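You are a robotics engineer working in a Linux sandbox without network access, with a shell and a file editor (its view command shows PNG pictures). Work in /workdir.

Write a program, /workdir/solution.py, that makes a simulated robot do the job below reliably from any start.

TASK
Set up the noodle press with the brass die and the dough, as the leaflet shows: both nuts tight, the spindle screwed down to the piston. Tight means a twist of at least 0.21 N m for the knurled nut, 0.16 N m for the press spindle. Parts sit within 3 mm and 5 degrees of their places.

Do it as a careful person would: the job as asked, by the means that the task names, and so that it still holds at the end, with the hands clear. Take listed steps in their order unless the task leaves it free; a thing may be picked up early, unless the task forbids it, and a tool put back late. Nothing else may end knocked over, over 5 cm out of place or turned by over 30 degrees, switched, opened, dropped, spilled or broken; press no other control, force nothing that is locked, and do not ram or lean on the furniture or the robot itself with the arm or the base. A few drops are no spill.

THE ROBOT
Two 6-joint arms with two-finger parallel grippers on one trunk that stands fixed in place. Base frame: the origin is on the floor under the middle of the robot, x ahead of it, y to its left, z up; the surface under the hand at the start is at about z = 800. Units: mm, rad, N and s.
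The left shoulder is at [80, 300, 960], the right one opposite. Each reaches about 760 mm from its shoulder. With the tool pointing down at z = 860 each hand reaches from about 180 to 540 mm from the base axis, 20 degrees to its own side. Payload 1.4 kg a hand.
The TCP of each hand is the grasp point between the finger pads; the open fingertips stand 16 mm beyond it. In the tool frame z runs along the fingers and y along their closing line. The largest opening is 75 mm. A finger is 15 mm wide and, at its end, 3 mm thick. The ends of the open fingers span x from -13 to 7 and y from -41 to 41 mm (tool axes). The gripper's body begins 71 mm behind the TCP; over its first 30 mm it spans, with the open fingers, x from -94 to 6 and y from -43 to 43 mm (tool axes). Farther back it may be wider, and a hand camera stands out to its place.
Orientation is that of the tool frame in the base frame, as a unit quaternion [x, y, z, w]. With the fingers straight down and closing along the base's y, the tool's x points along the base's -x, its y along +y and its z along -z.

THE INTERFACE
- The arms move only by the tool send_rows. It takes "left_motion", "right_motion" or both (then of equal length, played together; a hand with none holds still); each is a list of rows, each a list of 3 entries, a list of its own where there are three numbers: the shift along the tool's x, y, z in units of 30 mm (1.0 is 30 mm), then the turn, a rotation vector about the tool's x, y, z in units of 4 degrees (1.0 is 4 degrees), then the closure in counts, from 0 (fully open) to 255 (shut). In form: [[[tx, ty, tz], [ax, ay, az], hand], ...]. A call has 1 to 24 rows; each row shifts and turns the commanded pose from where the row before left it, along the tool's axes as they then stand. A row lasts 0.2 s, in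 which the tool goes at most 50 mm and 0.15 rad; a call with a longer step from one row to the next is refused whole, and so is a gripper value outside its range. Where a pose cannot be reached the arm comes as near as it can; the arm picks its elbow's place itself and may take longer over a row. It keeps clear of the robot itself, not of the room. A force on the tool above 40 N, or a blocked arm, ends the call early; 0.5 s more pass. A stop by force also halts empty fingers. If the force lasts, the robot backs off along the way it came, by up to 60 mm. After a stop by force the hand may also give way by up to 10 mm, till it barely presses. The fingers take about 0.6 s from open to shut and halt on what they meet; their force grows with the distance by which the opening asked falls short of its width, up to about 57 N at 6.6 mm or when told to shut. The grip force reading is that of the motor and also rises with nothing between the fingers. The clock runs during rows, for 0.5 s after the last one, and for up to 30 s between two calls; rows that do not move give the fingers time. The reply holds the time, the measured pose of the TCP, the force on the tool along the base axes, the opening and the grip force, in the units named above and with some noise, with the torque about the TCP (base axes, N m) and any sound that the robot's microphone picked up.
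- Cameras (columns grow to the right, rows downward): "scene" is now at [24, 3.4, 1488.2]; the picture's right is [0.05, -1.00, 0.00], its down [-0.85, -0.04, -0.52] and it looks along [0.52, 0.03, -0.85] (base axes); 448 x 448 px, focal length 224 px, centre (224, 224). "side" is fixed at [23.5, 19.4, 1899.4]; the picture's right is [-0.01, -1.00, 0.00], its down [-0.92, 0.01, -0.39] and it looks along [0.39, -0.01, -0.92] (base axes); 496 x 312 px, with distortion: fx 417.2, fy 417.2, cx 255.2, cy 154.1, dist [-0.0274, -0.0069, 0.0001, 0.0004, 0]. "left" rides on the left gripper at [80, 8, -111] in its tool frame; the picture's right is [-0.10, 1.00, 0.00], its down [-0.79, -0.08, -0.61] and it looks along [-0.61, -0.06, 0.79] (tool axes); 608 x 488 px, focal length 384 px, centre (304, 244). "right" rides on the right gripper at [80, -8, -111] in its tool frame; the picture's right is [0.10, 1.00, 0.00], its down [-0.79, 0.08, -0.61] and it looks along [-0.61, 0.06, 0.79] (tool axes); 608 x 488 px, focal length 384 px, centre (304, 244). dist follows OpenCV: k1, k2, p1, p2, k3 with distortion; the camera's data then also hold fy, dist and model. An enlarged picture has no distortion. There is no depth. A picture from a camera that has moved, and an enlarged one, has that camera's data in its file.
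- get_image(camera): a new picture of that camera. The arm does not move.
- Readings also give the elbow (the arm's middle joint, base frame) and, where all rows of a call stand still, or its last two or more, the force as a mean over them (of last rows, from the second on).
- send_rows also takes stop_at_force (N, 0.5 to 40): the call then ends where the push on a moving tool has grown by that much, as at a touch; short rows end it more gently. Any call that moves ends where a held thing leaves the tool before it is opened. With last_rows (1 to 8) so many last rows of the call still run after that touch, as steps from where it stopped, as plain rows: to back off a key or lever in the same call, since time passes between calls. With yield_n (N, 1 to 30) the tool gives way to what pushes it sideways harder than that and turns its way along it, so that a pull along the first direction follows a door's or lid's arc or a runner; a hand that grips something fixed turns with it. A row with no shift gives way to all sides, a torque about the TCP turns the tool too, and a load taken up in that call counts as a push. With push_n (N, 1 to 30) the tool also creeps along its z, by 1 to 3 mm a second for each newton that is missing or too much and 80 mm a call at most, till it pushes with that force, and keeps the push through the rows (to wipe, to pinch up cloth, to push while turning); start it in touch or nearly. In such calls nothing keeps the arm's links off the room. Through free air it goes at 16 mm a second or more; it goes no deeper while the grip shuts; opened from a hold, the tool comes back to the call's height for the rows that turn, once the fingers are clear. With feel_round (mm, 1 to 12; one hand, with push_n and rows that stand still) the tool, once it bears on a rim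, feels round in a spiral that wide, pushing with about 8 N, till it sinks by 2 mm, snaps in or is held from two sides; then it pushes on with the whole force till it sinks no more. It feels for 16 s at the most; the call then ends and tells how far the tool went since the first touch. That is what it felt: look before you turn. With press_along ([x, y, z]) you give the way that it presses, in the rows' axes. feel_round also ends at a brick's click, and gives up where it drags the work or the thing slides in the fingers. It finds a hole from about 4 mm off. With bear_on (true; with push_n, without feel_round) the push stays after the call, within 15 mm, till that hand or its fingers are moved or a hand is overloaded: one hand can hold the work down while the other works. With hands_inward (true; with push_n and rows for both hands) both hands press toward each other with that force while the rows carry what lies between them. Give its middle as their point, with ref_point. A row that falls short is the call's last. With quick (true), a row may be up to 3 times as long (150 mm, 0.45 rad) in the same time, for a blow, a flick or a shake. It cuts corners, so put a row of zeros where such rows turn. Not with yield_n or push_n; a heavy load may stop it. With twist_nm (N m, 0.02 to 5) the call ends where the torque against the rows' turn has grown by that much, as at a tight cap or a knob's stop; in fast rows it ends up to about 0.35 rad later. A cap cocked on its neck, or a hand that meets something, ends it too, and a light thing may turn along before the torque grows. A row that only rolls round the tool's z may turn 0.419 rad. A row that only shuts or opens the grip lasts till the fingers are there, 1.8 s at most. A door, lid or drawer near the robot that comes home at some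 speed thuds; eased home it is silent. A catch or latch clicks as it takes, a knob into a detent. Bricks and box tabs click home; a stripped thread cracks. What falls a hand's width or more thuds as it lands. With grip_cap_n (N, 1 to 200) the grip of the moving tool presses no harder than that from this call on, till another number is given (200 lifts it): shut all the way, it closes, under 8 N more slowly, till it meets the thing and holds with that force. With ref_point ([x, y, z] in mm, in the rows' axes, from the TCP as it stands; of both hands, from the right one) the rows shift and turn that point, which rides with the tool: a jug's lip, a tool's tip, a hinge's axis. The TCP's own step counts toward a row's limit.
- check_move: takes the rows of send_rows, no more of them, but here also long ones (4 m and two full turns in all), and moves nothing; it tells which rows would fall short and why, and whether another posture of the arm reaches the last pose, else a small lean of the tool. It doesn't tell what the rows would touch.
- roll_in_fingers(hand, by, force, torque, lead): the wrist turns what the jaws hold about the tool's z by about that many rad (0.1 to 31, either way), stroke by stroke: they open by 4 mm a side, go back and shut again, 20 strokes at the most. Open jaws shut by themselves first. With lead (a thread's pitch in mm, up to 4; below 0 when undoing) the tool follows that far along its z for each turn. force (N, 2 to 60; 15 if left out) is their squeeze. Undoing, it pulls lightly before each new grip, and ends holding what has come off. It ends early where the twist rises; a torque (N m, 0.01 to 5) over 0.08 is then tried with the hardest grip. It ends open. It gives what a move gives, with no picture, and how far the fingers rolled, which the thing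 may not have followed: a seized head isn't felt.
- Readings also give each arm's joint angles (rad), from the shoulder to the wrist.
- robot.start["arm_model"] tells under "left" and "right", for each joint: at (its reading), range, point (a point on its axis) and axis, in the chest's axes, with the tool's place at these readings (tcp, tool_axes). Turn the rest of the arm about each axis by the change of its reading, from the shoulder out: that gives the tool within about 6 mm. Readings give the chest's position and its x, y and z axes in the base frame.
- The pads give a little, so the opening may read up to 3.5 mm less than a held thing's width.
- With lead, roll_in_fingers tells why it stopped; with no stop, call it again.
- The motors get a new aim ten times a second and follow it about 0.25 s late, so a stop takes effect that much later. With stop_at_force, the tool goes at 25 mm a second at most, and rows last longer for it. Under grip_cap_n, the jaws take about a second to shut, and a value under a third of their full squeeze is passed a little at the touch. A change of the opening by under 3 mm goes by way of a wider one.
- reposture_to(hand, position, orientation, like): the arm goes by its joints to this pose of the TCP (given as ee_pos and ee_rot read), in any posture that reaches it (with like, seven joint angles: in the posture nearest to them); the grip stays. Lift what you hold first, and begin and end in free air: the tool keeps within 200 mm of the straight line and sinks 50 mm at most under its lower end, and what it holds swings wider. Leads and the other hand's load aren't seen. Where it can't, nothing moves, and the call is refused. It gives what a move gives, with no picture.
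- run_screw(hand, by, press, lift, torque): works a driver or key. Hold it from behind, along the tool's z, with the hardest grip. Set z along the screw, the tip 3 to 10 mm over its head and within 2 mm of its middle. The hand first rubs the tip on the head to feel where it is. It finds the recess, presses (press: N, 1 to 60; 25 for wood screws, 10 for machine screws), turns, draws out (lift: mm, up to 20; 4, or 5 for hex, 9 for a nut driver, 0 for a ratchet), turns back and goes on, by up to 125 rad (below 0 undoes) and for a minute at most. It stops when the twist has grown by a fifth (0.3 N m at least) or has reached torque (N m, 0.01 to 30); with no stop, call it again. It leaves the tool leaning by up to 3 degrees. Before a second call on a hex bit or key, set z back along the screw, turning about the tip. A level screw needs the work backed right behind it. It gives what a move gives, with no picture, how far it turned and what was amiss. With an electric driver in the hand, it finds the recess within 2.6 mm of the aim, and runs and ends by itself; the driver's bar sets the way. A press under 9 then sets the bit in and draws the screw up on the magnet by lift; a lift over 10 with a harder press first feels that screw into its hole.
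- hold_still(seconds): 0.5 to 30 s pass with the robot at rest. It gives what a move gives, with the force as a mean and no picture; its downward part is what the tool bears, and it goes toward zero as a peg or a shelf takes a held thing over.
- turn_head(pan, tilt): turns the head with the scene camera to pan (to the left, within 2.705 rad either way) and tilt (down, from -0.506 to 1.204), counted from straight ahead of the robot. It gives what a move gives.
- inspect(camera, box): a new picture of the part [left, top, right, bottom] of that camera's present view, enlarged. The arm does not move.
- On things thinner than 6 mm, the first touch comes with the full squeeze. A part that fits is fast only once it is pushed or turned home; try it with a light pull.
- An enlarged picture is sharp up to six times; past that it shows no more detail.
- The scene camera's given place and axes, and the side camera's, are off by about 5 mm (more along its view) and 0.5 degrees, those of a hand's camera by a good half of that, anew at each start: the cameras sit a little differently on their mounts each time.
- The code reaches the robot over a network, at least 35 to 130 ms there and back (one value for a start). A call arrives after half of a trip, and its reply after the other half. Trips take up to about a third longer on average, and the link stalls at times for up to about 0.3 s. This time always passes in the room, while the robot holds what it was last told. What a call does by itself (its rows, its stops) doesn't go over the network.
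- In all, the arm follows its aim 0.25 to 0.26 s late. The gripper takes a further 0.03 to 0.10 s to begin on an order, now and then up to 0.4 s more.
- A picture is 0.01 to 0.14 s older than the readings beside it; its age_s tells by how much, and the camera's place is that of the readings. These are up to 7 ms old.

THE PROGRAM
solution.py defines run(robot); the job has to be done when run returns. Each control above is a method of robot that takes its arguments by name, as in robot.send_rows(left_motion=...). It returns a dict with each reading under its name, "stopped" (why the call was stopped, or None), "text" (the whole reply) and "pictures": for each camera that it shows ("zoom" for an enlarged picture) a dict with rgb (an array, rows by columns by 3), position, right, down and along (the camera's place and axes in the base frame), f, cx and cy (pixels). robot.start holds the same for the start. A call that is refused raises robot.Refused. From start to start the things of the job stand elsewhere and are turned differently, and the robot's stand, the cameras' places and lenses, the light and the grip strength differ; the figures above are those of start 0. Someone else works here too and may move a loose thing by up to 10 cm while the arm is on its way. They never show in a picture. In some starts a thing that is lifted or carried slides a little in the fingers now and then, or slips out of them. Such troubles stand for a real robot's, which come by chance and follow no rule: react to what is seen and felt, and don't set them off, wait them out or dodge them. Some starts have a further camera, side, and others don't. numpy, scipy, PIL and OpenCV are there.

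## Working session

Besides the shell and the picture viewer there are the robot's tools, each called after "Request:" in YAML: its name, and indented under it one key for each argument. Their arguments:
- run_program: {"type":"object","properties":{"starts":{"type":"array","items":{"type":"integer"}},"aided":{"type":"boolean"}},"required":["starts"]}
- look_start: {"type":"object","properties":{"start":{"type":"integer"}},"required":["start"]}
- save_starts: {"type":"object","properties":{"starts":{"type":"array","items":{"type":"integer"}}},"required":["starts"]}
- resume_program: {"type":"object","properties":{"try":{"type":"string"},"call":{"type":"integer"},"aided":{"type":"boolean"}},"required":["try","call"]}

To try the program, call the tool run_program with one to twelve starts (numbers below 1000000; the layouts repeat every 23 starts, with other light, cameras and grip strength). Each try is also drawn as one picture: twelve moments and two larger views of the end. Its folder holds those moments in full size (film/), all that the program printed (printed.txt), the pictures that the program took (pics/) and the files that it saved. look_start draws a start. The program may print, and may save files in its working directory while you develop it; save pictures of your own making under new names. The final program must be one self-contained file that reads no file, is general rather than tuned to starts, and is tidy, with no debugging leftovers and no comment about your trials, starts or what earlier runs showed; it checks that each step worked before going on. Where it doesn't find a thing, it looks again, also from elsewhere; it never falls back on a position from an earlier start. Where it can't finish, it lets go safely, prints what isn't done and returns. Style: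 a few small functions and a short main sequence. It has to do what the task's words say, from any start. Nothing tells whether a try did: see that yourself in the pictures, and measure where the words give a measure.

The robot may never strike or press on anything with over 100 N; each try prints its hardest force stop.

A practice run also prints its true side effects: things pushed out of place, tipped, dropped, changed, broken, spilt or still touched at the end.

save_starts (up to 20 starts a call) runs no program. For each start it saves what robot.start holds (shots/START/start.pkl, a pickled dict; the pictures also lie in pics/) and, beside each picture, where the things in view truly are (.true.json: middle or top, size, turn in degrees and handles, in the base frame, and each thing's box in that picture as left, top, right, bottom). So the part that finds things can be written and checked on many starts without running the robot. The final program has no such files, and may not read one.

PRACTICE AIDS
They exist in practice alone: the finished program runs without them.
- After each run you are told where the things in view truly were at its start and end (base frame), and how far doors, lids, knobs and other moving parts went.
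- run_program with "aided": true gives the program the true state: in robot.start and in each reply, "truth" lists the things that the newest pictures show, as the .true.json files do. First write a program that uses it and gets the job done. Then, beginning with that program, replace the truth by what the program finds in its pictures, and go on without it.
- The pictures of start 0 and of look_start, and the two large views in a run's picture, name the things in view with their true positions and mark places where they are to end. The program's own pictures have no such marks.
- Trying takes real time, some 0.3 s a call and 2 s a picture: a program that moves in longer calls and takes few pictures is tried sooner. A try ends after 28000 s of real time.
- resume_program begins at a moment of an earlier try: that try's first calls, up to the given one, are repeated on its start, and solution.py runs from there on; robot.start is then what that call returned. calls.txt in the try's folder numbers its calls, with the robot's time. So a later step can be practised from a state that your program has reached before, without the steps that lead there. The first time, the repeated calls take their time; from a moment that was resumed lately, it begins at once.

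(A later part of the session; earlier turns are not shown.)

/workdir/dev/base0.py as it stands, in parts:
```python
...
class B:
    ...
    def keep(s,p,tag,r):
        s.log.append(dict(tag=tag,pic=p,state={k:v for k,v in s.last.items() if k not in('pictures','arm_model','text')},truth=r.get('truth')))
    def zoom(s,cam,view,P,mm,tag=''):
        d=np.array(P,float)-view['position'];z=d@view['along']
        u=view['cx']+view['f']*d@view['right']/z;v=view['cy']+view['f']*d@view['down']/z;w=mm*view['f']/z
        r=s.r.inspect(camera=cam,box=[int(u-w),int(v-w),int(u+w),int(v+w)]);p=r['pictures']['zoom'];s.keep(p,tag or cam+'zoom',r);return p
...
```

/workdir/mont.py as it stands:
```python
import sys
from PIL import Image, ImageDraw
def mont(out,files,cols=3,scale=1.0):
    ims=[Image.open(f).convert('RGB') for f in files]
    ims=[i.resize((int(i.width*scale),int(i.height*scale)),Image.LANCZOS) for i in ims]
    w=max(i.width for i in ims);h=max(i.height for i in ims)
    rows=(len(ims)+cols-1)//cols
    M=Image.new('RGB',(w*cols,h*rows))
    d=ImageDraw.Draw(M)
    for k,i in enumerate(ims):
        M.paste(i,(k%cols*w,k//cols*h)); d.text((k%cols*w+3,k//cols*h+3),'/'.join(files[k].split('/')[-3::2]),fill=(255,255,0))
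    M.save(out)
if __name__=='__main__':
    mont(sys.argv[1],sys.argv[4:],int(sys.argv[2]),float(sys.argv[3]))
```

Request:
run_program:
  starts: [0,2,12]
  aided: true

```text
start 0: the program ran to its end; ended at 85 s after 76 calls; force stops 0; side effects: none; picture: runs/005_start0/film.png
truly, at the start (base frame, mm): press stand middle [435.0, 19.0, 895.0], turned 149.0 degrees; round noodle die middle [303.0, 348.0, 810.0], turned 173.0 degrees; press barrel middle [490.0, 199.0, 842.0], turned 77.0 degrees; press piston middle [277.0, 82.0, 817.0], turned 92.0 degrees; press yoke middle [499.0, -337.0, 809.0], turned 4.0 degrees; knurled nut middle [575.0, -213.0, 808.0], turned 35.0 degrees; knurled nut middle [271.0, -23.0, 808.0], turned -75.0 degrees; press spindle middle [470.0, -188.0, 854.0], turned -99.0 degrees; dough board middle [410.0, 310.0, 804.0], turned -86.0 degrees; spindle block middle [470.0, -188.0, 822.0], turned -114.0 degrees; flat noodle die middle [300.0, 205.0, 810.0], turned -90.0 degrees; steel bowl middle [540.0, -545.0, 830.0], turned 90.0 degrees; leaflet middle [699.0, 147.0, 933.0], turned -90.0 degrees; tea towel middle [650.0, 568.0, 803.0]; round chopping block middle [420.0, -710.0, 825.0], turned 90.0 degrees
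truly, at the end (base frame, mm): press stand middle [435.0, 19.0, 895.0], turned 149.0 degrees; round noodle die middle [303.0, 348.0, 810.0], turned 173.0 degrees; press barrel middle [490.0, 199.0, 842.0], turned 77.0 degrees; rice dough roll middle [548.0, 399.0, 824.0], turned -88.0 degrees; press piston middle [277.0, 82.0, 817.0], turned 92.0 degrees; press yoke middle [499.0, -337.0, 809.0], turned 4.0 degrees; knurled nut middle [575.0, -213.0, 808.0], turned 35.0 degrees; knurled nut middle [271.0, -23.0, 808.0], turned -75.0 degrees; press spindle middle [470.0, -188.0, 854.0], turned -99.0 degrees; round chopping block middle [420.0, -710.0, 825.0], turned 90.0 degrees; dough board middle [410.0, 310.0, 804.0], turned -86.0 degrees; steel bowl middle [540.0, -545.0, 830.0], turned 90.0 degrees; flat noodle die middle [300.0, 205.0, 810.0], turned -90.0 degrees; spindle block middle [470.0, -188.0, 822.0], turned -114.0 degrees
, 0.04] op 75.1 0.1 []
 left t 39.1 cmd [ 335.65   64.85 1058.06] err [ 1.25 -0.35 -7.86] rot [-0.24  0.69 -1.33] F [0.5, 0.8, -1.4] T [-0.02, 0.02, -0.06] op 75.1 0.1 []
 left t 41.5 cmd [ 361.11   12.22 1040.62] err [ 2.79 -1.52  3.18] rot [-1.97 -0.7  -1.93] F [-2.6, 2.0, -2.8] T [-0.06, 0.02, -0.02] op 75.1 0.1 []
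 left t 45.0 cmd [ 330.  300. 1080.] err [-1.9  3.  -0.1] rot [0.29 1.4  2.45] F [1.9, 0.0, 2.0] T [0.03, 0.07, 0.05] op 75.1 0.0 []
 left t 47.1 cmd [ 250.  520. 1050.] err [ -4.2 -10.1  -5.7] rot [-1.48  1.28 -1.53] F [-1.4, -1.5, -1.0] T [-0.04, 0.01, -0.05] op 75.1 0.0 []
 right t 49.3 cmd [ 330. -300. 1080.] err [-1.1 -2.  -0.5] rot [ 0.13 -0.74 -0.92] F [-1.5, 0.2, -1.9] T [-0.05, -0.04, -0.07] op 75.0 0.1 []
 right t 51.7 cmd [ 342.96  -12.04 1049.92] err [-0.56  3.74  3.28] rot [ 1.96 -0.65  1.28] F [-2.0, -2.2, -1.9] T [-0.01, 0.0, 0.03] op 75.0 0.1 []
 right t 53.9 cmd [ 379.28  -36.13 1038.7 ] err [-4.58 -8.77  1.1 ] rot [-1.59 -0.02 -2.45] F [-2.6, -1.7, -1.9] T [-0.01, 0.03, -0.02] op 75.0 0.0 []
 right t 56.4 cmd [ 346.39   -5.92 1064.71] err [3.31 6.12 7.79] rot [ 2.94 -1.33  2.51] F [-2.9, -3.1, -2.8] T [0.05, -0.01, 0.02] op 75.0 0.2 []
 right t 59.2 cmd [ 351.85   35.59 1027.57] err [-7.55 -4.69  3.03] rot [-0.06  1.82  2.2 ] F [-1.1, -2.8, -0.1] T [0.0, -0.02, 0.04] op 75.0 0.1 []
 right t 62.8 cmd [ 326.83  -89.96 1028.42] err [-0.33 -2.94 -4.42] rot [-1.35  1.59 -2.51] F [1.5, 1.8, 1.8] T [-0.03, 0.02, -0.05] op 75.0 0.1 []
 right t 66.2 cmd [ 318.82   11.41 1073.42] err [3.48 6.09 4.88] rot [ 2.59 -1.15  2.12] F [-1.0, -2.0, -2.1] T [0.01, 0.0, 0.03] op 75.0 0.0 []
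 right t 69.8 cmd [ 392.42  -66.42 1055.68] err [ 1.58 -0.08  6.42] rot [ 0.31 -1.99 -2.16] F [-3.2, -1.3, -0.1] T [-0.01, -0.07, -0.03] op 75.0 0.0 []
 right t 72.7 cmd [ 418.36 -107.28 1042.14] err [-1.46 -4.02 -9.94] rot [-2.37  2.73 -2.14] F [3.9, 2.0, 1.9] T [-0.03, 0.05, -0.05] op 75.0 0.0 []
 right t 76.3 cmd [ 359.14  -28.69 1032.72] err [-2.84 -0.61 -7.42] rot [-0.23  1.07  2.6 ] F [-0.8, -0.8, -1.2] T [0.03, -0.01, 0.04] op 75.0 0.1 []
 right t 79.0 cmd [ 357.77  -48.49 1060.46] err [ 0.63 -0.11  4.34] rot [ 1.55 -0.72 -1.2 ] F [-1.4, -3.0, -1.9] T [0.07, 0.0, 0.01] op 75.0 0.1 []
 right t 82.4 cmd [ 330. -300. 1080.] err [-1.4 -2.2 -0.9] rot [-1.26  1.62  0.26] F [1.6, -0.2, 1.9] T [-0.08, 0.05, 0.0] op 75.0 0.1 []
 right t 84.6 cmd [ 250. -520. 1050.] err [-5.9  8.6 -4.3] rot [1.23 1.37 1.11] F [-0.9, 1.6, -1.2] T [0.03, 0.04, 0.02] op 75.0 0.0 []

start 2: the program ran to its end; ended at 93 s after 76 calls; force stops 0; side effects: none; picture: runs/005_start2/film.png
truly, at the start (base frame, mm): press stand middle [447.0, -24.0, 895.0], turned -110.0 degrees; round noodle die middle [316.0, 290.0, 810.0], turned -86.0 degrees; press barrel middle [300.0, 125.0, 842.0], turned 11.0 degrees; rice dough roll middle [511.0, 278.0, 824.0], turned 124.0 degrees; press piston middle [509.0, 196.0, 817.0], turned 141.0 degrees; press yoke middle [265.0, -19.0, 809.0], turned -85.0 degrees; knurled nut middle [291.0, -157.0, 808.0], turned -92.0 degrees; knurled nut middle [436.0, -303.0, 808.0], turned -118.0 degrees; press spindle middle [470.0, -205.0, 854.0], turned -87.0 degrees; dough board middle [410.0, 310.0, 804.0], turned -86.0 degrees; spindle block middle [469.0, -205.0, 822.0], turned -102.0 degrees; flat noodle die middle [300.0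, 205.0, 810.0], turned -90.0 degrees; steel bowl middle [540.0, -545.0, 830.0], turned 90.0 degrees; leaflet middle [696.0, 112.0, 933.0], turned -85.0 degrees; tea towel middle [650.0, 568.0, 803.0]; round chopping block middle [420.0, -710.0, 825.0], turned 90.0 degrees
truly, at the end (base frame, mm): press stand middle [447.0, -24.0, 895.0], turned -110.0 degrees; round noodle die middle [316.0, 290.0, 810.0], turned -86.0 degrees; press barrel middle [300.0, 125.0, 842.0], turned 11.0 degrees; rice dough roll middle [511.0, 278.0, 824.0], turned 124.0 degrees; press piston middle [509.0, 196.0, 817.0], turned 141.0 degrees; press yoke middle [265.0, -19.0, 809.0], turned -85.0 degrees; knurled nut middle [291.0, -157.0, 808.0], turned -92.0 degrees; knurled nut middle [436.0, -303.0, 808.0], turned -118.0 degrees; press spindle middle [470.0, -205.0, 854.0], turned -87.0 degrees; round chopping block middle [420.0, -710.0, 825.0], turned 90.0 degrees; dough board middle [410.0, 310.0, 804.0], turned -86.0 degrees; steel bowl middle [540.0, -545.0, 830.0], turned 90.0 degrees; flat noodle die middle [300.0, 205.0, 810.0], turned -90.0 degrees; spindle block middle [469.0, -205.0, 822.0], turned -102.0 degrees
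] T [0.03, -0.05, 0.0] op 74.8 0.1 []
 left t 43.2 cmd [ 321.41   64.32 1028.42] err [-2.71 -2.22 -2.62] rot [ 1.14  1.43 -3.14] F [1.7, -0.6, 1.7] T [0.02, 0.05, -0.06] op 74.8 0.1 []
 left t 46.3 cmd [ 355.63    3.62 1055.68] err [ 7.17 -7.02  6.22] rot [-2.85 -1.93 -1.92] F [-1.4, 1.8, -2.5] T [-0.03, 0.0, -0.04] op 74.8 0.1 []
 left t 50.1 cmd [ 330.  300. 1080.] err [-0.3  2.3 -0.9] rot [0.63 1.29 2.07] F [1.6, -0.7, 2.4] T [-0.05, 0.03, 0.06] op 74.8 0.1 []
 left t 52.4 cmd [ 250.  520. 1050.] err [ -6.  -10.1  -5. ] rot [-1.56  1.44 -0.88] F [-1.1, -0.5, -2.9] T [-0.07, 0.02, -0.05] op 74.8 0.1 []
 right t 54.6 cmd [ 330. -300. 1080.] err [-0.2 -0.2 -1.2] rot [ 0.51 -0.16 -0.58] F [-1.3, -0.3, -2.5] T [-0.01, 0.04, -0.02] op 75.0 0.0 []
 right t 58.3 cmd [ 419.65 -148.4  1042.14] err [ 1.55 -5.    0.76] rot [-0.43 -0.99 -2.3 ] F [-2.3, -0.5, -1.6] T [0.0, -0.05, -0.04] op 75.0 0.1 []
 right t 62.4 cmd [ 367.35  -65.04 1032.72] err [-0.85 -1.86 -3.22] rot [0.22 0.49 1.88] F [-0.9, -1.5, -1.4] T [0.03, 0.0, 0.03] op 75.0 0.0 []
 right t 65.2 cmd [ 364.3   -84.66 1060.46] err [2.   0.36 2.94] rot [ 2.22 -1.03 -2.1 ] F [-2.5, -1.9, -2.4] T [0.03, -0.07, -0.02] op 75.0 0.1 []
 right t 69.4 cmd [ 347.8   -12.47 1061.79] err [ 0.6  -0.33  3.91] rot [ 1.38 -0.37  2.13] F [-2.1, -3.6, -2.8] T [0.07, -0.01, 0.01] op 75.0 0.0 []
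 right t 72.1 cmd [ 385.98  -34.13 1038.59] err [-2.18 -2.17  3.51] rot [-0.37 -0.84 -1.84] F [-3.9, -2.5, -2.9] T [-0.01, 0.02, 0.01] op 75.0 0.1 []
 right t 74.9 cmd [ 334.28  -29.8  1041.63] err [-7.28 -2.1  -4.63] rot [-0.98  3.26  1.51] F [0.5, 2.8, 1.3] T [-0.02, 0.06, 0.03] op 75.0 0.0 []
 right t 77.5 cmd [ 336.5   -51.99 1036.24] err [-2.8  -0.91 -4.64] rot [-1.35  1.18 -1.67] F [1.6, 3.0, 1.2] T [-0.03, 0.02, -0.04] op 75.0 0.0 []
 right t 80.5 cmd [ 354.91  -88.87 1046.23] err [ 1.69 -3.13 -6.83] rot [-1.63  0.59 -2.64] F [0.8, 0.5, 0.0] T [-0.02, 0.0, -0.01] op 75.0 0.2 []
 right t 84.0 cmd [ 283.79  -22.92 1034.44] err [-3.09  2.92  1.56] rot [1.26 0.39 2.86] F [0.3, -1.7, -1.2] T [0.01, 0.0, 0.03] op 75.0 0.1 []
 right t 87.6 cmd [ 388.49  -88.   1059.53] err [5.51 2.7  2.57] rot [ 0.76 -2.86 -2.21] F [-3.0, -1.7, -2.0] T [0.0, -0.07, -0.04] op 75.0 0.0 []
 right t 91.0 cmd [ 330. -300. 1080.] err [-4.   2.5 -0.4] rot [0.62 1.51 1.23] F [1.8, -0.1, 1.2] T [0.07, 0.06, 0.04] op 75.0 0.1 []
 right t 93.3 cmd [ 250. -520. 1050.] err [-8.6  7.1 -6. ] rot [1.59 1.35 1.21] F [-0.6, 2.3, -2.2] T [0.05, 0.03, 0.0] op 75.0 0.0 []

start 12: the program ran to its end; ended at 85 s after 76 calls; force stops 0; side effects: none; picture: runs/005_start12/film.png
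truly, at the start (base frame, mm): press stand middle [504.0, 50.0, 895.0], turned 64.0 degrees; round noodle die middle [321.0, 1.0, 810.0], turned -88.0 degrees; press barrel middle [545.0, 223.0, 842.0], turned 82.0 degrees; rice dough roll middle [314.0, 113.0, 824.0], turned -147.0 degrees; press piston middle [372.0, 355.0, 817.0], turned 76.0 degrees; press yoke middle [361.0, -162.0, 809.0], turned 149.0 degrees; knurled nut middle [443.0, -336.0, 808.0], turned -72.0 degrees; knurled nut middle [286.0, -277.0, 808.0], turned -124.0 degrees; press spindle middle [597.0, -203.0, 854.0], turned -83.0 degrees; dough board middle [460.0, 310.0, 804.0], turned -86.0 degrees; flat noodle die middle [350.0, 205.0, 810.0], turned -90.0 degrees; spindle block middle [597.0, -203.0, 822.0], turned -98.0 degrees; steel bowl middle [590.0, -545.0, 830.0], turned 90.0 degrees; leaflet middle [742.0, 158.0, 933.0], turned -86.0 degrees; tea towel middle [700.0, 568.0, 803.0]; round chopping block middle [470.0, -710.0, 825.0], turned 90.0 degrees
truly, at the end (base frame, mm): press stand middle [504.0, 50.0, 895.0], turned 64.0 degrees; round noodle die middle [321.0, 1.0, 810.0], turned -88.0 degrees; press barrel middle [545.0, 223.0, 842.0], turned 82.0 degrees; rice dough roll middle [314.0, 113.0, 824.0], turned -147.0 degrees; press piston middle [372.0, 355.0, 817.0], turned 76.0 degrees; press yoke middle [361.0, -162.0, 809.0], turned 149.0 degrees; knurled nut middle [443.0, -336.0, 808.0], turned -72.0 degrees; knurled nut middle [286.0, -277.0, 808.0], turned -124.0 degrees; press spindle middle [597.0, -203.0, 854.0], turned -83.0 degrees; round chopping block middle [470.0, -710.0, 825.0], turned 90.0 degrees; dough board middle [460.0, 310.0, 804.0], turned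 -86.0 degrees; flat noodle die middle [350.0, 205.0, 810.0], turned -90.0 degrees; steel bowl middle [590.0, -545.0, 830.0], turned 90.0 degrees
1, 0.02, -0.03] op 75.0 0.1 []
 left t 38.4 cmd [ 409.12   60.42 1055.68] err [ 6.88 -4.02  4.22] rot [-2.28 -2.21 -1.31] F [-1.9, 2.7, -1.8] T [-0.06, 0.01, -0.06] op 75.0 0.0 []
 left t 41.1 cmd [ 379.75   21.95 1042.14] err [ -3.35  -1.75 -10.24] rot [ 1.49  2.82 -2.27] F [2.2, -3.3, 2.4] T [0.02, 0.02, 0.01] op 75.0 0.1 []
 left t 44.6 cmd [ 330.  300. 1080.] err [7.3 1.2 2.6] rot [ 0.4  -0.99  2.95] F [1.2, -0.1, 1.6] T [-0.02, -0.04, 0.06] op 75.0 0.1 []
 left t 46.8 cmd [ 250.  520. 1050.] err [-5.7 -6.9 -4.5] rot [-1.29  1.53 -0.56] F [-1.6, -0.4, -1.3] T [-0.06, -0.03, -0.01] op 75.0 0.1 []
 right t 49.0 cmd [ 330. -300. 1080.] err [-2.   3.  -2.5] rot [ 0.4  -0.16  1.17] F [-2.1, 0.0, -2.2] T [-0.05, 0.03, 0.03] op 75.0 0.0 []
 right t 51.6 cmd [ 426.41    5.18 1032.72] err [2.09 0.02 3.78] rot [-0.13 -1.73  0.4 ] F [-3.2, -3.3, -2.0] T [0.0, -0.05, 0.04] op 75.0 0.0 []
 right t 54.5 cmd [ 391.69   38.8  1041.63] err [-3.89  3.1   5.27] rot [ 1.41 -0.34  2.36] F [-2.5, -3.6, -1.9] T [0.05, -0.02, 0.04] op 75.0 0.0 []
 right t 56.8 cmd [ 394.97   16.73 1036.24] err [-5.07 -0.63 -8.24] rot [-1.38  1.3  -2.01] F [2.1, 3.7, 2.1] T [0.0, 0.01, -0.01] op 75.0 0.1 []
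 right t 59.4 cmd [ 415.13  -19.22 1046.23] err [  2.07  -0.98 -11.63] rot [-1.84  0.86 -2.54] F [1.2, 0.5, 0.1] T [0.01, 0.05, -0.04] op 75.0 0.1 []
 right t 62.5 cmd [ 340.93   43.24 1034.44] err [-2.33  2.16 -1.84] rot [-0.09  0.86  2.8 ] F [-1.4, -1.9, -2.4] T [0.02, -0.01, 0.02] op 75.0 0.1 []
 right t 65.4 cmd [ 392.    -20.91 1041.94] err [  0.7   -1.99 -10.04] rot [-1.18  0.86 -3.19] F [0.2, 1.0, 0.2] T [-0.03, 0.0, -0.04] op 75.0 0.0 []
 right t 68.2 cmd [ 405.8    19.41 1039.1 ] err [1.4  0.69 6.2 ] rot [ 1.3  -1.02  1.76] F [-3.8, -4.0, -2.8] T [0.04, 0.0, 0.01] op 75.0 0.0 []
 right t 71.7 cmd [ 456.6   -81.84 1061.39] err [2.1  0.44 4.81] rot [ 0.14 -1.37 -2.6 ] F [-3.8, -2.0, -4.9] T [0.03, -0.04, -0.02] op 75.0 0.2 []
 right t 75.7 cmd [ 356.98   60.66 1035.53] err [-0.88  6.14  3.67] rot [ 1.51 -0.02  3.01] F [-1.7, -3.3, -3.6] T [-0.02, -0.03, 0.04] op 75.0 0.1 []
 right t 79.2 cmd [ 394.67  -74.08 1030.49] err [ 0.83 -3.12 -5.89] rot [-1.3   1.48 -3.03] F [2.2, 1.9, 1.0] T [-0.02, 0.04, 0.0] op 75.0 0.1 []
 right t 82.6 cmd [ 330. -300. 1080.] err [ 5.4  3.  -8.3] rot [0.14 0.2  1.7 ] F [0.2, -0.1, -2.1] T [0.0, -0.07, 0.06] op 75.0 0.2 []
 right t 84.8 cmd [ 250. -520. 1050.] err [-7.3  8.2 -6. ] rot [1.71 1.37 0.7 ] F [-0.8, 1.6, -2.2] T [0.04, 0.0, 0.03] op 75.0 0.1 []
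```

```bash
ls /workdir/runs
```

```text
002_start1
003_start0
004_start0
005_start0
005_start12
005_start2
```

```bash
cd /workdir; R=runs/005_start12; python3 mont.py v/a.png 4 0.7 $(ls $R/pics/*.png | grep -v /000_ | head -12)
```

```text
(no output)
```

View /workdir/v/a.png

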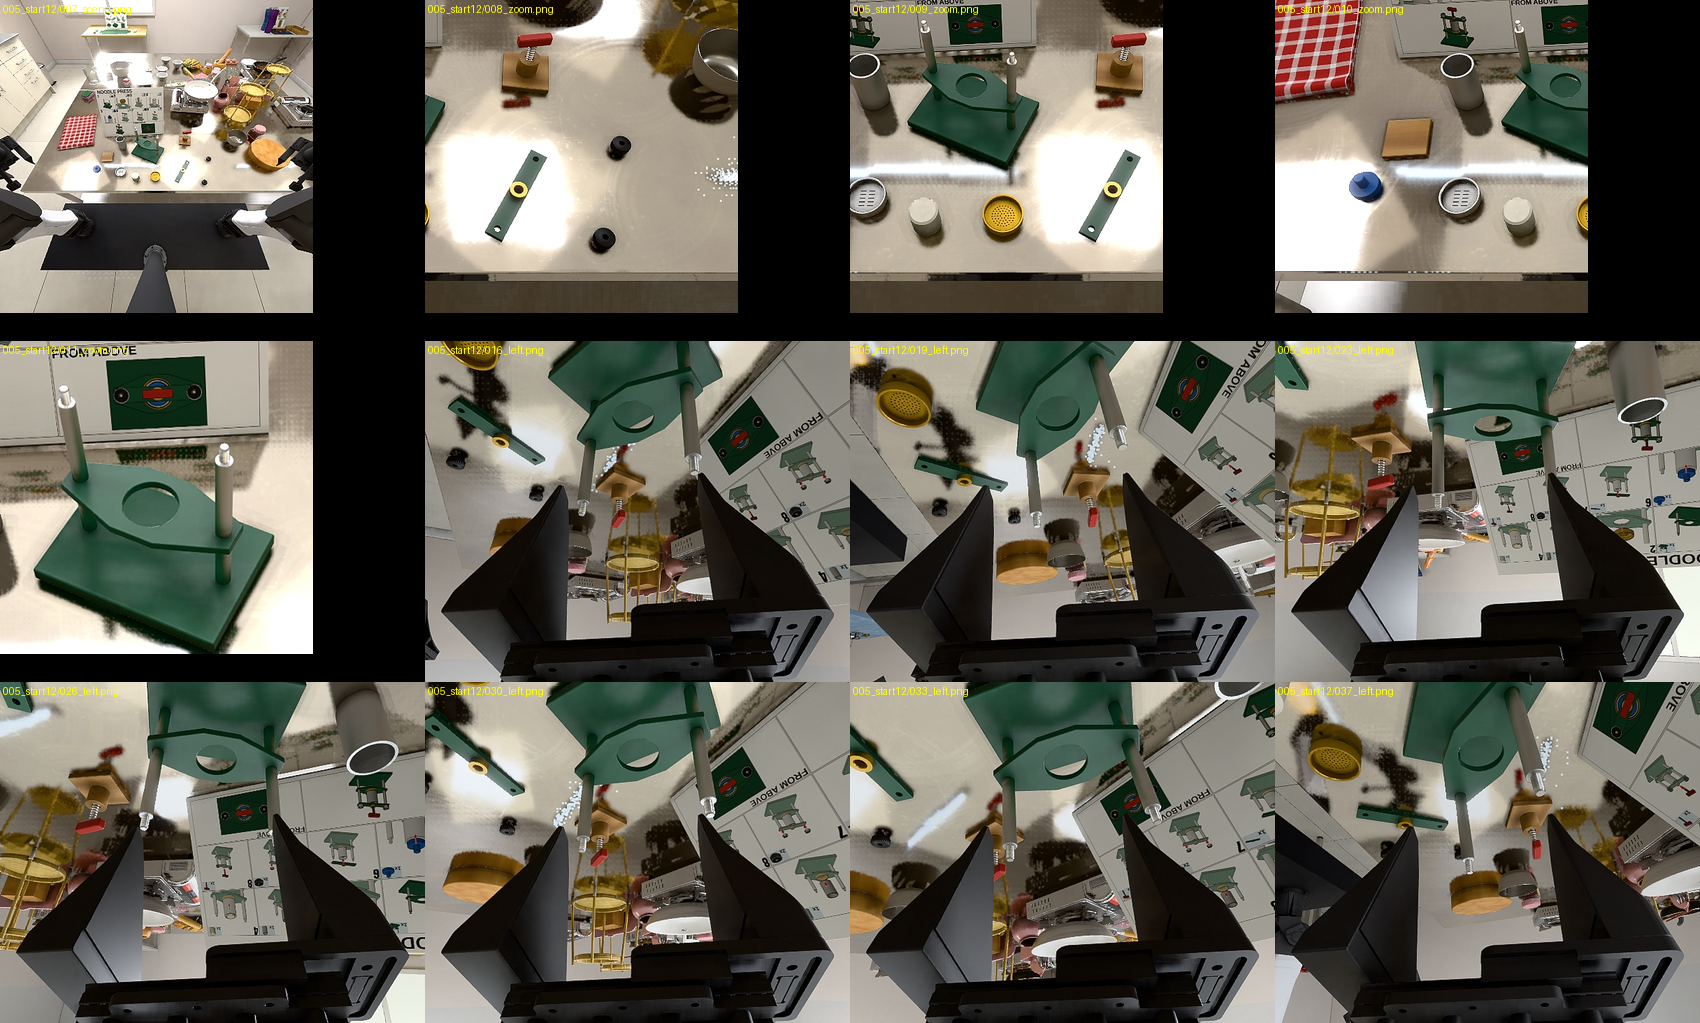

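```bash
cd /workdir; cat > dev/vis0.py <<'E'
import numpy as np, cv2, pickle
from scipy.spatial.transform import Rotation as Rot
np.set_printoptions(precision=2,suppress=True,linewidth=150)
def rot(v): return cv2.Rodrigues(np.asarray(v,float))[0]
def rotvec(R): return Rot.from_matrix(R).as_rotvec()
def frame(p=(0,0,0),R=np.eye(3)):
    T=np.eye(4);T[:3,:3]=R;T[:3,3]=p;return T
def inv(T): return frame(-T[:3,:3].T@T[:3,3],T[:3,:3].T)
def apply(T,P): return np.asarray(P,float)@T[:3,:3].T+T[:3,3]
def flat(x,y,yaw=0.,z=800.): return frame((x,y,z),rot((0,0,yaw)))
class View:
    def __init__(s,p):
        s.rgb=np.asarray(p['rgb']);s.f,s.c=p['f'],np.array([p['cx'],p['cy']])-.5
        s.T=frame(p['position'],Rot.from_matrix(np.c_[p['right'],p['down'],p['along']]).as_matrix())
        s.img=cv2.GaussianBlur(np.sqrt(s.rgb.astype(np.float32)+12)*16,(0,0),.7)
    def project(s,P,T=None):
        Q=apply(inv(s.T if T is None else T),P);return s.c+s.f*Q[...,:2]/np.maximum(Q[...,2:],1)
    def sample(s,uv,img=None):
        uv=uv.astype(np.float32);sh=uv.shape[:-1];uv=uv.reshape(sh[0],-1,2)
        return cv2.remap(s.img if img is None else img,uv[...,0],uv[...,1],cv2.INTER_LINEAR,borderMode=cv2.BORDER_REPLICATE).reshape(*sh,-1)
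class Tube:
    def __init__(s,r,z0,z1,bore=0,at=(0,0)): s.r,s.z0,s.z1,s.bore,s.at=r,z0,z1,bore,np.array(at,float)
    def inside(s,P):
        d=(P[...,0]-s.at[0])**2+(P[...,1]-s.at[1])**2
        return (d<s.r**2)&(d>=s.bore**2)&(P[...,2]>s.z0)&(P[...,2]<s.z1)
    def edges(s,eye):
        out=[ring(s.at,r,z) for r in (s.r,s.bore) if r for z in (s.z0,s.z1)]
        d=eye[:2]-s.at;a=np.arctan2(d[1],d[0]);b=np.arccos(min(1,s.r/np.linalg.norm(d)))
        for t in (a+b,a-b):
            p=s.at+s.r*np.array([np.cos(t),np.sin(t)]);out.append(line([*p,s.z0],[*p,s.z1]))
        return out
class Plate:
    def __init__(s,quarter,z0,z1,holes=()):
        q=np.array(quarter,float);s.poly=np.r_[q,q[::-1]*[-1,1],-q,q[::-1]*[1,-1]];s.z0,s.z1,s.holes=z0,z1,holes
        e=np.roll(s.poly,-1,0)-s.poly;s.n=np.c_[e[:,1],-e[:,0]];s.d=(s.n*s.poly).sum(1)
    def inside(s,P):
        m=(P[...,2]>s.z0)&(P[...,2]<s.z1)&(P[...,:2]@s.n.T<s.d).all(-1)
        for x,r in s.holes: m&=(P[...,0]-x)**2+P[...,1]**2>r*r
        return m
    def edges(s,eye):
        out=[ring((x,0),r,z) for x,r in s.holes for z in (s.z0,s.z1)]
        for a,b in zip(s.poly,np.roll(s.poly,-1,0)):
            out+=[line([*a,z],[*b,z]) for z in (s.z0,s.z1)]+[line([*a,s.z0],[*a,s.z1])]
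        return out
def ring(at,r,z):
    t=np.linspace(0,2*np.pi,60 if r>10 else 24,endpoint=False)
    return np.c_[at[0]+r*np.cos(t),at[1]+r*np.sin(t),z+0*t,-np.sin(t),np.cos(t),0*t]
def line(a,b,n=None):
    a,b=np.array(a,float),np.array(b,float);L=np.linalg.norm(b-a);n=int(3 if L<22 else 10 if L<45 else 24)
    t=(np.arange(n)[:,None]+1)/(n+1);return np.c_[a+t*(b-a),np.tile((b-a)/L,(n,1))]
STEPS=np.r_[np.arange(1.,12,1.2),np.arange(12,60,2.5),np.arange(60,200,5)]
def edge_points(solids,T,eye):
    e=apply(inv(T),eye);L=[x for s in solids for x in s.edges(e)];E=np.vstack(L)
    ids=np.concatenate([np.full(len(x),i) for i,x in enumerate(L)])
    return apply(T,E[:,:3]),E[:,3:]@T[:3,:3].T,ids
def visible(P,eye,things):
    d=eye-P;d/=np.linalg.norm(d,axis=1)[:,None];Q=P[:,None]+STEPS[:,None]*d[:,None];ok=np.ones(len(P),bool)
    for solids,T in things:
        q=apply(inv(T),Q)
        for s in solids: ok&=~s.inside(q).any(1)
    return ok
def normals(v,P,D,T=None):
    uv=v.project(P,T);t=v.project(P+.3*D,T)-uv;t/=np.linalg.norm(t,axis=1)[:,None]+1e-9
    return uv,np.c_[-t[:,1],t[:,0]]
def search(v,uv,n,reach):
    s=np.arange(-reach-1,reach+1.01,.5);t=np.c_[n[:,1],-n[:,0]]
    prof=sum(v.sample(uv[:,None]+s[:,None]*n[:,None]+k*t[:,None]) for k in (-1.2,0,1.2))/3
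    g=np.linalg.norm(prof[:,2:]-prof[:,:-2],axis=2);s=s[1:-1]
    pk=(g[:,1:-1]>g[:,:-2])&(g[:,1:-1]>=g[:,2:])
    sc=np.where(pk,np.minimum(g[:,1:-1],25)*np.exp(-.5*(s[1:-1]/(.5*reach))**2),0);i=sc.argmax(1)+1;k=np.arange(len(g))
    a,b,c=g[k,i-1],g[k,i],g[k,i+1]
    return s[i]+.25*(a-c)/np.minimum(a-2*b+c,-1e-6),np.where(sc.max(1)>0,b,0)
def draw(v,pts,name=None,k=2,flip=False,crop=None):
    im=cv2.resize(v.rgb[...,::-1],None,fx=k,fy=k,interpolation=cv2.INTER_CUBIC)
    for uv,col in pts:
        for u in uv:
            if abs(u).max()<3000: cv2.circle(im,tuple(int(x) for x in ((u+.5)*k-.5)*8),8,col,-1,cv2.LINE_AA,3)
    if crop: im=im[crop[1]*k:crop[3]*k,crop[0]*k:crop[2]*k]
    if flip: im=im[::-1,::-1]
    if name: cv2.imwrite(name,im)
    return im
def tile(ims,cols,name):
    h=max(i.shape[0] for i in ims);w=max(i.shape[1] for i in ims);M=np.zeros((h*-(-len(ims)//cols),w*cols,3),np.uint8)
    for k,i in enumerate(ims): M[k//cols*h:k//cols*h+i.shape[0],k%cols*w:k%cols*w+i.shape[1]]=i
    cv2.imwrite(name,M)
G=dict(bh=14,px=68,pr=8,sh=176,sr=4,top=190,s0=62,s1=70,hr=23,ex=82,ey=14,mx=16,my=38)
def stand(g):
    return [Plate([(90,65)],0,g['bh']),Plate([(g['ex'],g['ey']),(g['mx'],g['my'])],g['s0'],g['s1'],[(0,g['hr'])])]+[t for x in (-1,1) for t in (Tube(g['pr'],g['bh'],g['sh'],at=(x*g['px'],0)),Tube(g['sr'],g['sh'],g['top'],at=(x*g['px'],0)))]
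E
cat > dev/t1.py <<'E'
from vis0 import *
L=pickle.load(open('../runs/005_start12/log.pkl','rb'))
S=flat(504,50,np.radians(64));ims=[]
for e in [e for e in L if e['tag']=='stand'][:16:3]:
    v=View(e['pic']);P,D,_=edge_points(stand(G),S,v.T[:3,3]);ok=visible(P,v.T[:3,3],[(stand(G),S)])
    ims.append(draw(v,[(v.project(P[ok]),(0,0,255))],k=1 if len(ims) else 1))
tile(ims,3,'../v/a.png')
E
cd dev; python3 t1.py
```

```text
(no output)
```

View /workdir/v/a.png

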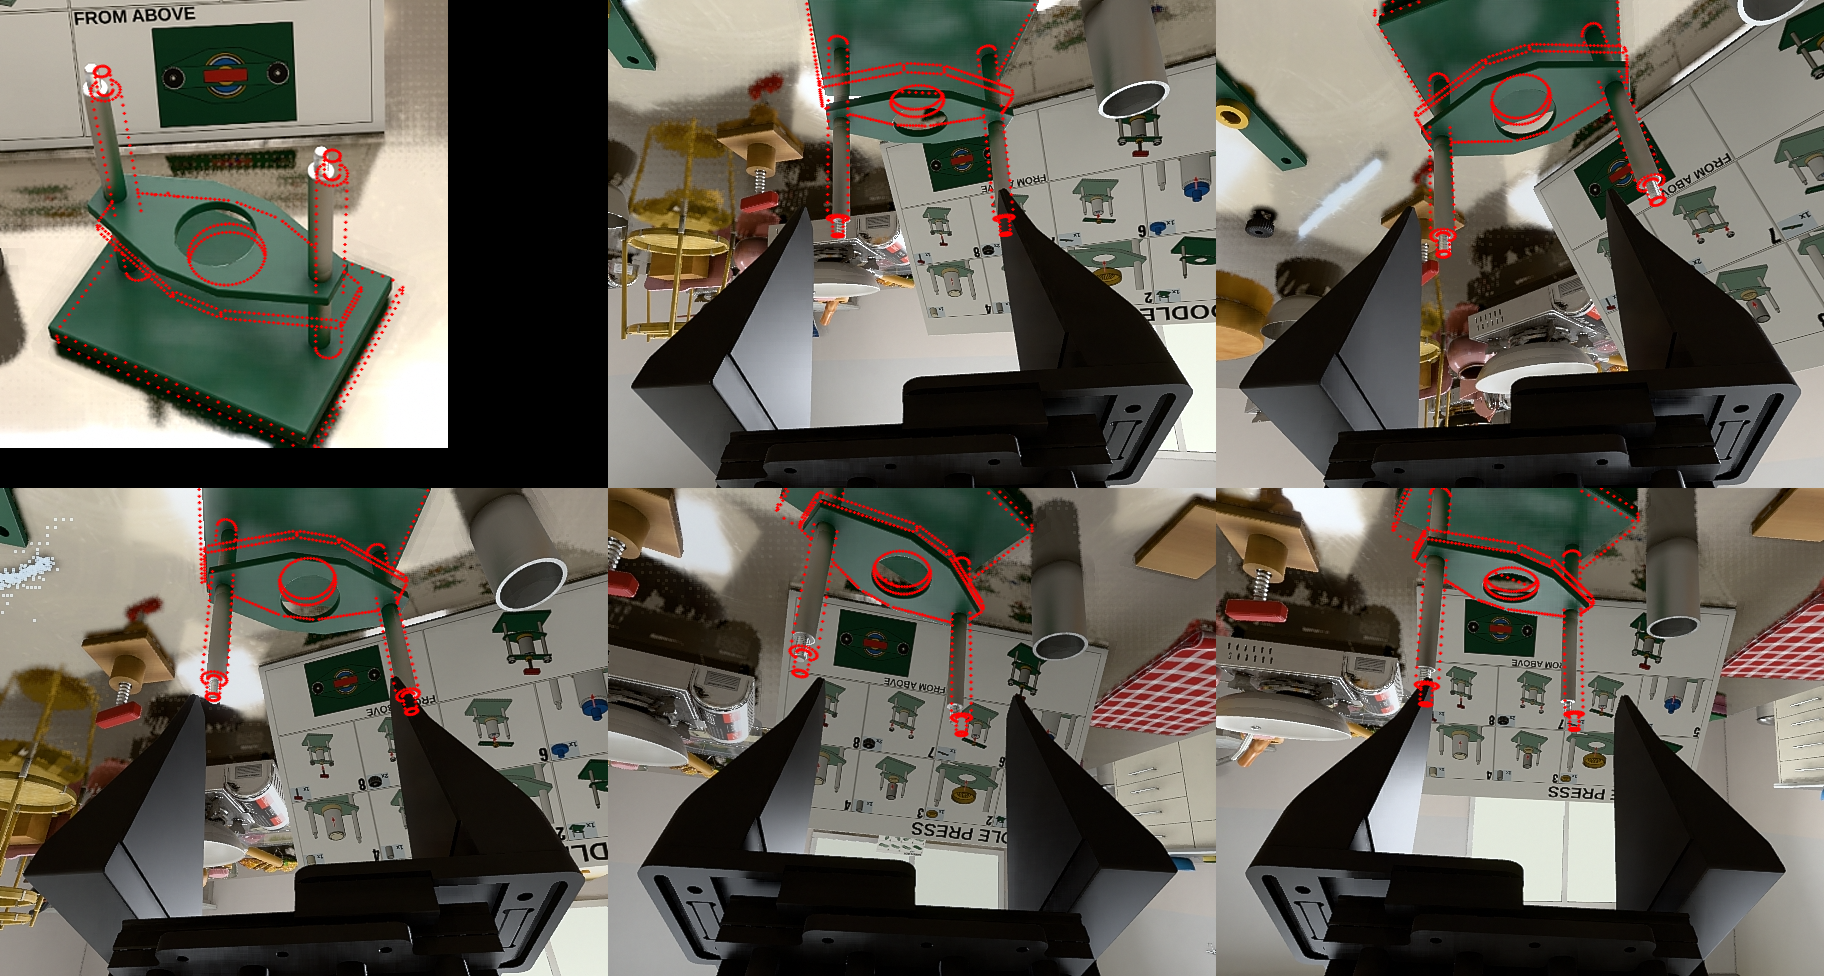

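```bash
cd /workdir/dev; cat >> vis0.py <<'E'
def nudge(T,x): return frame(T[:3,3]+x[:3],rot(x[3:6]*.01)@T[:3,:3])
def coarse(v,P,D,T,span=40):
    gx=cv2.Sobel(v.img,cv2.CV_32F,1,0)/8;gy=cv2.Sobel(v.img,cv2.CV_32F,0,1)/8
    maps=[cv2.GaussianBlur(np.minimum(np.linalg.norm(gx*np.cos(a)+gy*np.sin(a),axis=2),6),(0,0),1.5) for a in np.arange(8)*np.pi/8]
    maps=np.pad(np.array(maps)-np.roll(maps,4,0),((0,0),(2*span,)*2,(2*span,)*2));best=(-1e9,)
    for roll in np.radians(np.arange(-5,5.1,1)):
        T1=T@frame(R=rot((0,0,roll)));uv,n=normals(v,P,D,T1);o=np.round(np.arctan2(n[:,1],n[:,0])/np.pi*8).astype(int)%8
        acc=np.zeros((2*span+1,)*2)
        for (x,y),k in zip(np.round(uv).astype(int),o):
            if -span<=x<v.rgb.shape[1]+span and -span<=y<v.rgb.shape[0]+span: acc+=maps[k,y+span:y+3*span+1,x+span:x+3*span+1]
        j,i=np.unravel_index(acc.argmax(),acc.shape)
        if acc.max()>best[0]: best=(acc.max(),T1@frame(R=rot(np.array([j-span,span-i,0])/v.f/1.1)))
    return best[1]
def calibrate(views,build,g,free,sched,fixcam=False,occl=lambda v,g:[],prior=(8,4)):
    "views: (View, T of thing); refines v.T and g[free]"
    g=dict(g)
    for reach,move in sched:
        H=np.eye(len(free))*1e-2;b=np.zeros(len(free));keep=[];rs=[]
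        for v,S in views:
            if not hasattr(v,'T0'): v.T0=v.T.copy()
            eye=v.T[:3,3];P,D,ids=edge_points(build(g),S,eye);ok=visible(P,eye,[(build(g),S)]+occl(v,g))
            uv,n=normals(v,P,D);ok&=(uv>4).all(1)&(uv<np.array(v.rgb.shape[1::-1])-5).all(1)
            if getattr(v,'mask',None) is not None: ok&=v.sample(uv,v.mask)[:,0]<.5
            uv,n=uv[ok],n[ok];r,st=search(v,uv,n,reach)
            w=np.clip((st-2)/8,0,1)/(1+(r/(.15*reach+.2))**2)**2
            Jc=np.stack([((v.project(P[ok],nudge(v.T,e*.01))-uv)*n).sum(1)/.01 for e in np.eye(6)],1)
            Jg=[]
            for k in free:
                P2=edge_points(build({**g,k:g[k]+.001}),S,eye)[0]
                Jg.append(((v.project(P2[ok])-uv)*n).sum(1)/.001 if move and len(P2)==len(P) else 0*r)
            Jg=np.array(Jg).T.reshape(len(r),-1);pw=np.r_[[prior[0]**-2.]*3,[prior[1]**-2.]*3]
            A=Jc.T@(w[:,None]*Jc)+np.diag(pw);Bm=Jc.T@(w[:,None]*Jg);c=Jc.T@(w*r)-pw*np.r_[v.T[:3,3]-v.T0[:3,3],100*rotvec(v.T[:3,:3]@v.T0[:3,:3].T)]
            Ai=np.linalg.inv(A);H+=Jg.T@(w[:,None]*Jg)-Bm.T@Ai@Bm;b+=Jg.T@(w*r)-Bm.T@Ai@c;keep.append((Ai,Bm,c))
            v.dbg=(uv,n,r,w,ids[ok]);v.cov=Ai;rs.append(w.mean())
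        dg=np.linalg.solve(H,b) if len(free) else b
        for (v,S),(Ai,Bm,c) in zip(views,keep): v.T=nudge(v.T,Ai@(c-Bm@dg))
        for k,d in zip(free,dg): g[k]+=d
    print({k:round(float(g[k]),2) for k in free},'w',np.array(rs))
    return g
def dbg(v,**k):
    uv,n,r,w,_=v.dbg;return draw(v,[(uv[w<.3],(0,0,255)),(uv[w>=.3],(0,255,255))],**k)
E
cat > t2.py <<'E'
from vis0 import *
G.update(s0=76,s1=84,pr=7.5,px=67)
views=[]
for s,S in ((12,flat(504,50,np.radians(64))),(0,flat(435,19,np.radians(149))),(2,flat(447,-24,np.radians(-110)))):
  for i,e in enumerate([e for e in pickle.load(open(f'../runs/005_start{s}/log.pkl','rb')) if e['tag']=='stand']):
    v=View(e['pic']);v.T0=v.T.copy();v.e=e;v.start=s;v.hand=None if i==0 else 'left' if i<11 else 'right';P,D,_=edge_points(stand(G),S,v.T[:3,3]);ok=visible(P,v.T[:3,3],[(stand(G),S)])
    v.T=coarse(v,P[ok],D[ok],v.T);views.append((v,S))
free=[k for k in G if k!='top']
g=calibrate(views,stand,G,free,[(10,0),(8,0),(6,1),(6,1),(5,1),(4,1),(4,1),(3,1),(3,1),(2,1),(2,1),(2,1)])
pickle.dump((views,g),open('/tmp/views.pkl','wb'))
tile([dbg(v,k=1) for v,S in views[0:63:5]][:12],4,'../v/a.png')
for v,S in views: print(v.start,v.hand,v.T[:3,3]-v.T0[:3,3],np.degrees(rotvec(v.T[:3,:3]@v.T0[:3,:3].T)))
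E
time python3 t2.py
```

```text
{'bh': 15.01, 'px': 68.65, 'pr': 6.95, 'sh': 174.98, 'sr': 3.37, 's0': 77.31, 's1': 84.6, 'hr': 24.16, 'ex': 81.52, 'ey': 13.57, 'mx': 20.1, 'my': 36.09} w [0.54 0.52 0.56 0.53 0.6  0.6  0.55 0.59 0.59 0.61 0.51 0.52 0.56 0.46 0.42 0.48 0.38 0.47 0.48 0.49 0.53 0.54 0.56 0.49 0.31 0.32 0.28 0.38 0.58
 0.47 0.45 0.54 0.37 0.14 0.38 0.22 0.35 0.29 0.42 0.5  0.33 0.18 0.47 0.52 0.54 0.55 0.48 0.55 0.46 0.57 0.41 0.56 0.53 0.37 0.31 0.26 0.56 0.48
 0.56 0.58 0.23 0.42 0.29]
12 None [-7.37 -2.34  5.58] [-0.05  0.09 -0.43]
12 left [3.07 8.32 1.69] [-0.33 -0.53 -1.17]
12 left [3.86 6.11 3.33] [-0.29 -0.6  -0.98]
12 left [-5.    7.26 -0.98] [ 0.05  0.08 -1.4 ]
12 left [-5.39  7.63  0.98] [-0.35 -0.12 -1.6 ]
12 left [0.55 7.08 1.31] [-0.35 -0.49 -1.55]
12 left [-0.36  7.97  1.74] [-0.46  0.18 -1.47]
12 left [5.05 4.42 1.48] [-0.56 -0.77 -1.29]
12 left [-1.78  9.38  0.3 ] [-0.02 -0.   -1.76]
12 left [-3.8   7.55  1.98] [-0.54  0.35 -1.32]
12 left [-7.96  5.53  1.32] [-0.31  0.83 -1.39]
12 right [-7.24 -3.96  2.74] [-1.66 -2.91  1.17]
12 right [-12.58  -1.1    1.04] [-1.44 -2.74  1.57]
12 right [-9.65 -3.31 -0.23] [-1.29 -2.96  1.85]
12 right [-6.61 -3.67  0.61] [-1.45 -3.18  1.41]
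12 right [-11.31  -5.47  -5.99] [-1.42 -3.26  2.03]
12 right [-3.25 -3.06  1.46] [-1.81 -2.73  1.71]
12 right [-10.17  -5.06  -1.84] [-1.24 -3.3   1.6 ]
12 right [-2.11 -3.79  7.65] [-1.72 -3.52  1.33]
12 right [-12.54  -4.63  -3.77] [-1.2  -3.03  2.21]
12 right [-5.09 -5.48 -1.15] [-1.14 -3.71  0.79]
0 None [-5.65 -5.77  3.24] [-0.03  0.23  0.3 ]
0 left [-6.53  3.97  2.17] [-1.2  -1.25  0.8 ]
0 left [-6.06  3.09  3.03] [-1.05 -1.23  0.83]
0 left [-4.71 -2.98  2.37] [-1.61 -0.01 -0.09]
0 left [-8.16 -1.3  -1.97] [-2.29 -0.68  0.05]
0 left [-5.53  1.41 -3.95] [-2.94 -0.88 -0.19]
0 left [-7.57 -2.01  1.93] [-1.4  -0.66  0.32]
0 left [-6.78  0.05  1.48] [-1.14 -0.94  0.41]
0 left [-4.98  3.01  2.51] [-0.8  -1.51  0.53]
0 left [-8.65 -1.71  3.01] [-1.64 -0.66  0.47]
0 left [-7.91 -4.05  3.65] [-1.81 -0.55  0.76]
0 right [ 4.15 -3.39 -0.02] [-6.11  0.06 -1.01]
0 right [-3.82 -1.35 -1.51] [-3.4   1.55 -4.28]
0 right [ 1.33 -1.18 -3.  ] [-6.22 -0.27 -1.29]
0 right [-0.9   2.59 -3.93] [-6.99 -0.39 -1.41]
0 right [ 6.81 -7.9  -1.43] [-4.82  2.17 -0.84]
0 right [ 0.57 -2.3  -3.72] [-6.07 -0.51 -1.26]
0 right [ 5.98 -4.01  5.13] [-5.08  1.59 -0.1 ]
0 right [ 7.24 -3.97  1.11] [-4.28  2.77  0.4 ]
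0 right [ 2.65 -2.31 -0.03] [-6.09  0.64 -1.37]
0 right [-2.2  -5.61 -2.59] [-3.62  0.84 -3.34]
2 None [-6.42 -0.58  3.12] [-0.5   0.42 -0.04]
2 left [-6.8   0.38  3.87] [ 1.09 -0.42  2.31]
2 left [-7.8   1.96  4.1 ] [ 1.07 -0.48  2.4 ]
2 left [-6.44 -3.75 -0.87] [-0.22 -0.76  1.95]
2 left [-5.35  0.13  1.56] [ 0.25 -0.5   1.51]
2 left [-5.65 -5.01 -0.57] [ 0.34 -0.86  2.06]
2 left [-2.13  5.34 -0.99] [-0.53 -0.19  0.86]
2 left [-7.57 -4.05  1.93] [ 0.56 -0.86  2.09]
2 left [-5.01  4.38 -1.25] [0.13 0.01 1.7 ]
2 left [-7.03 -2.18  0.21] [-0.11 -0.37  1.99]
2 left [-5.52 -5.41  0.99] [ 0.09 -0.98  2.04]
2 right [11.74 -4.16 -2.32] [-3.21 -2.01  3.12]
2 right [ 2.31 -7.13 -3.06] [-5.56 -1.2   2.76]
2 right [-0.91 -4.81 -0.84] [-5.28 -2.41  2.25]
2 right [ -4.05 -10.83  -7.07] [-5.35 -0.75  4.13]
2 right [ -2.14 -10.06  -3.56] [-5.17 -0.86  4.45]
2 right [ -0.24 -12.62  -4.34] [-5.9  -1.04  3.72]
2 right [  3.21 -11.73  -0.71] [-5.91 -1.12  3.67]
2 right [ 2.51 -4.89 -1.52] [-5.32 -1.4   2.41]
2 right [ -0.41 -15.11  -5.24] [-6.27 -1.46  2.9 ]
2 right [-0.44 -4.63  1.12] [-4.93 -2.01  2.97]
real	1m41.255s
user	1m35.686s
sys	0m4.147s
```

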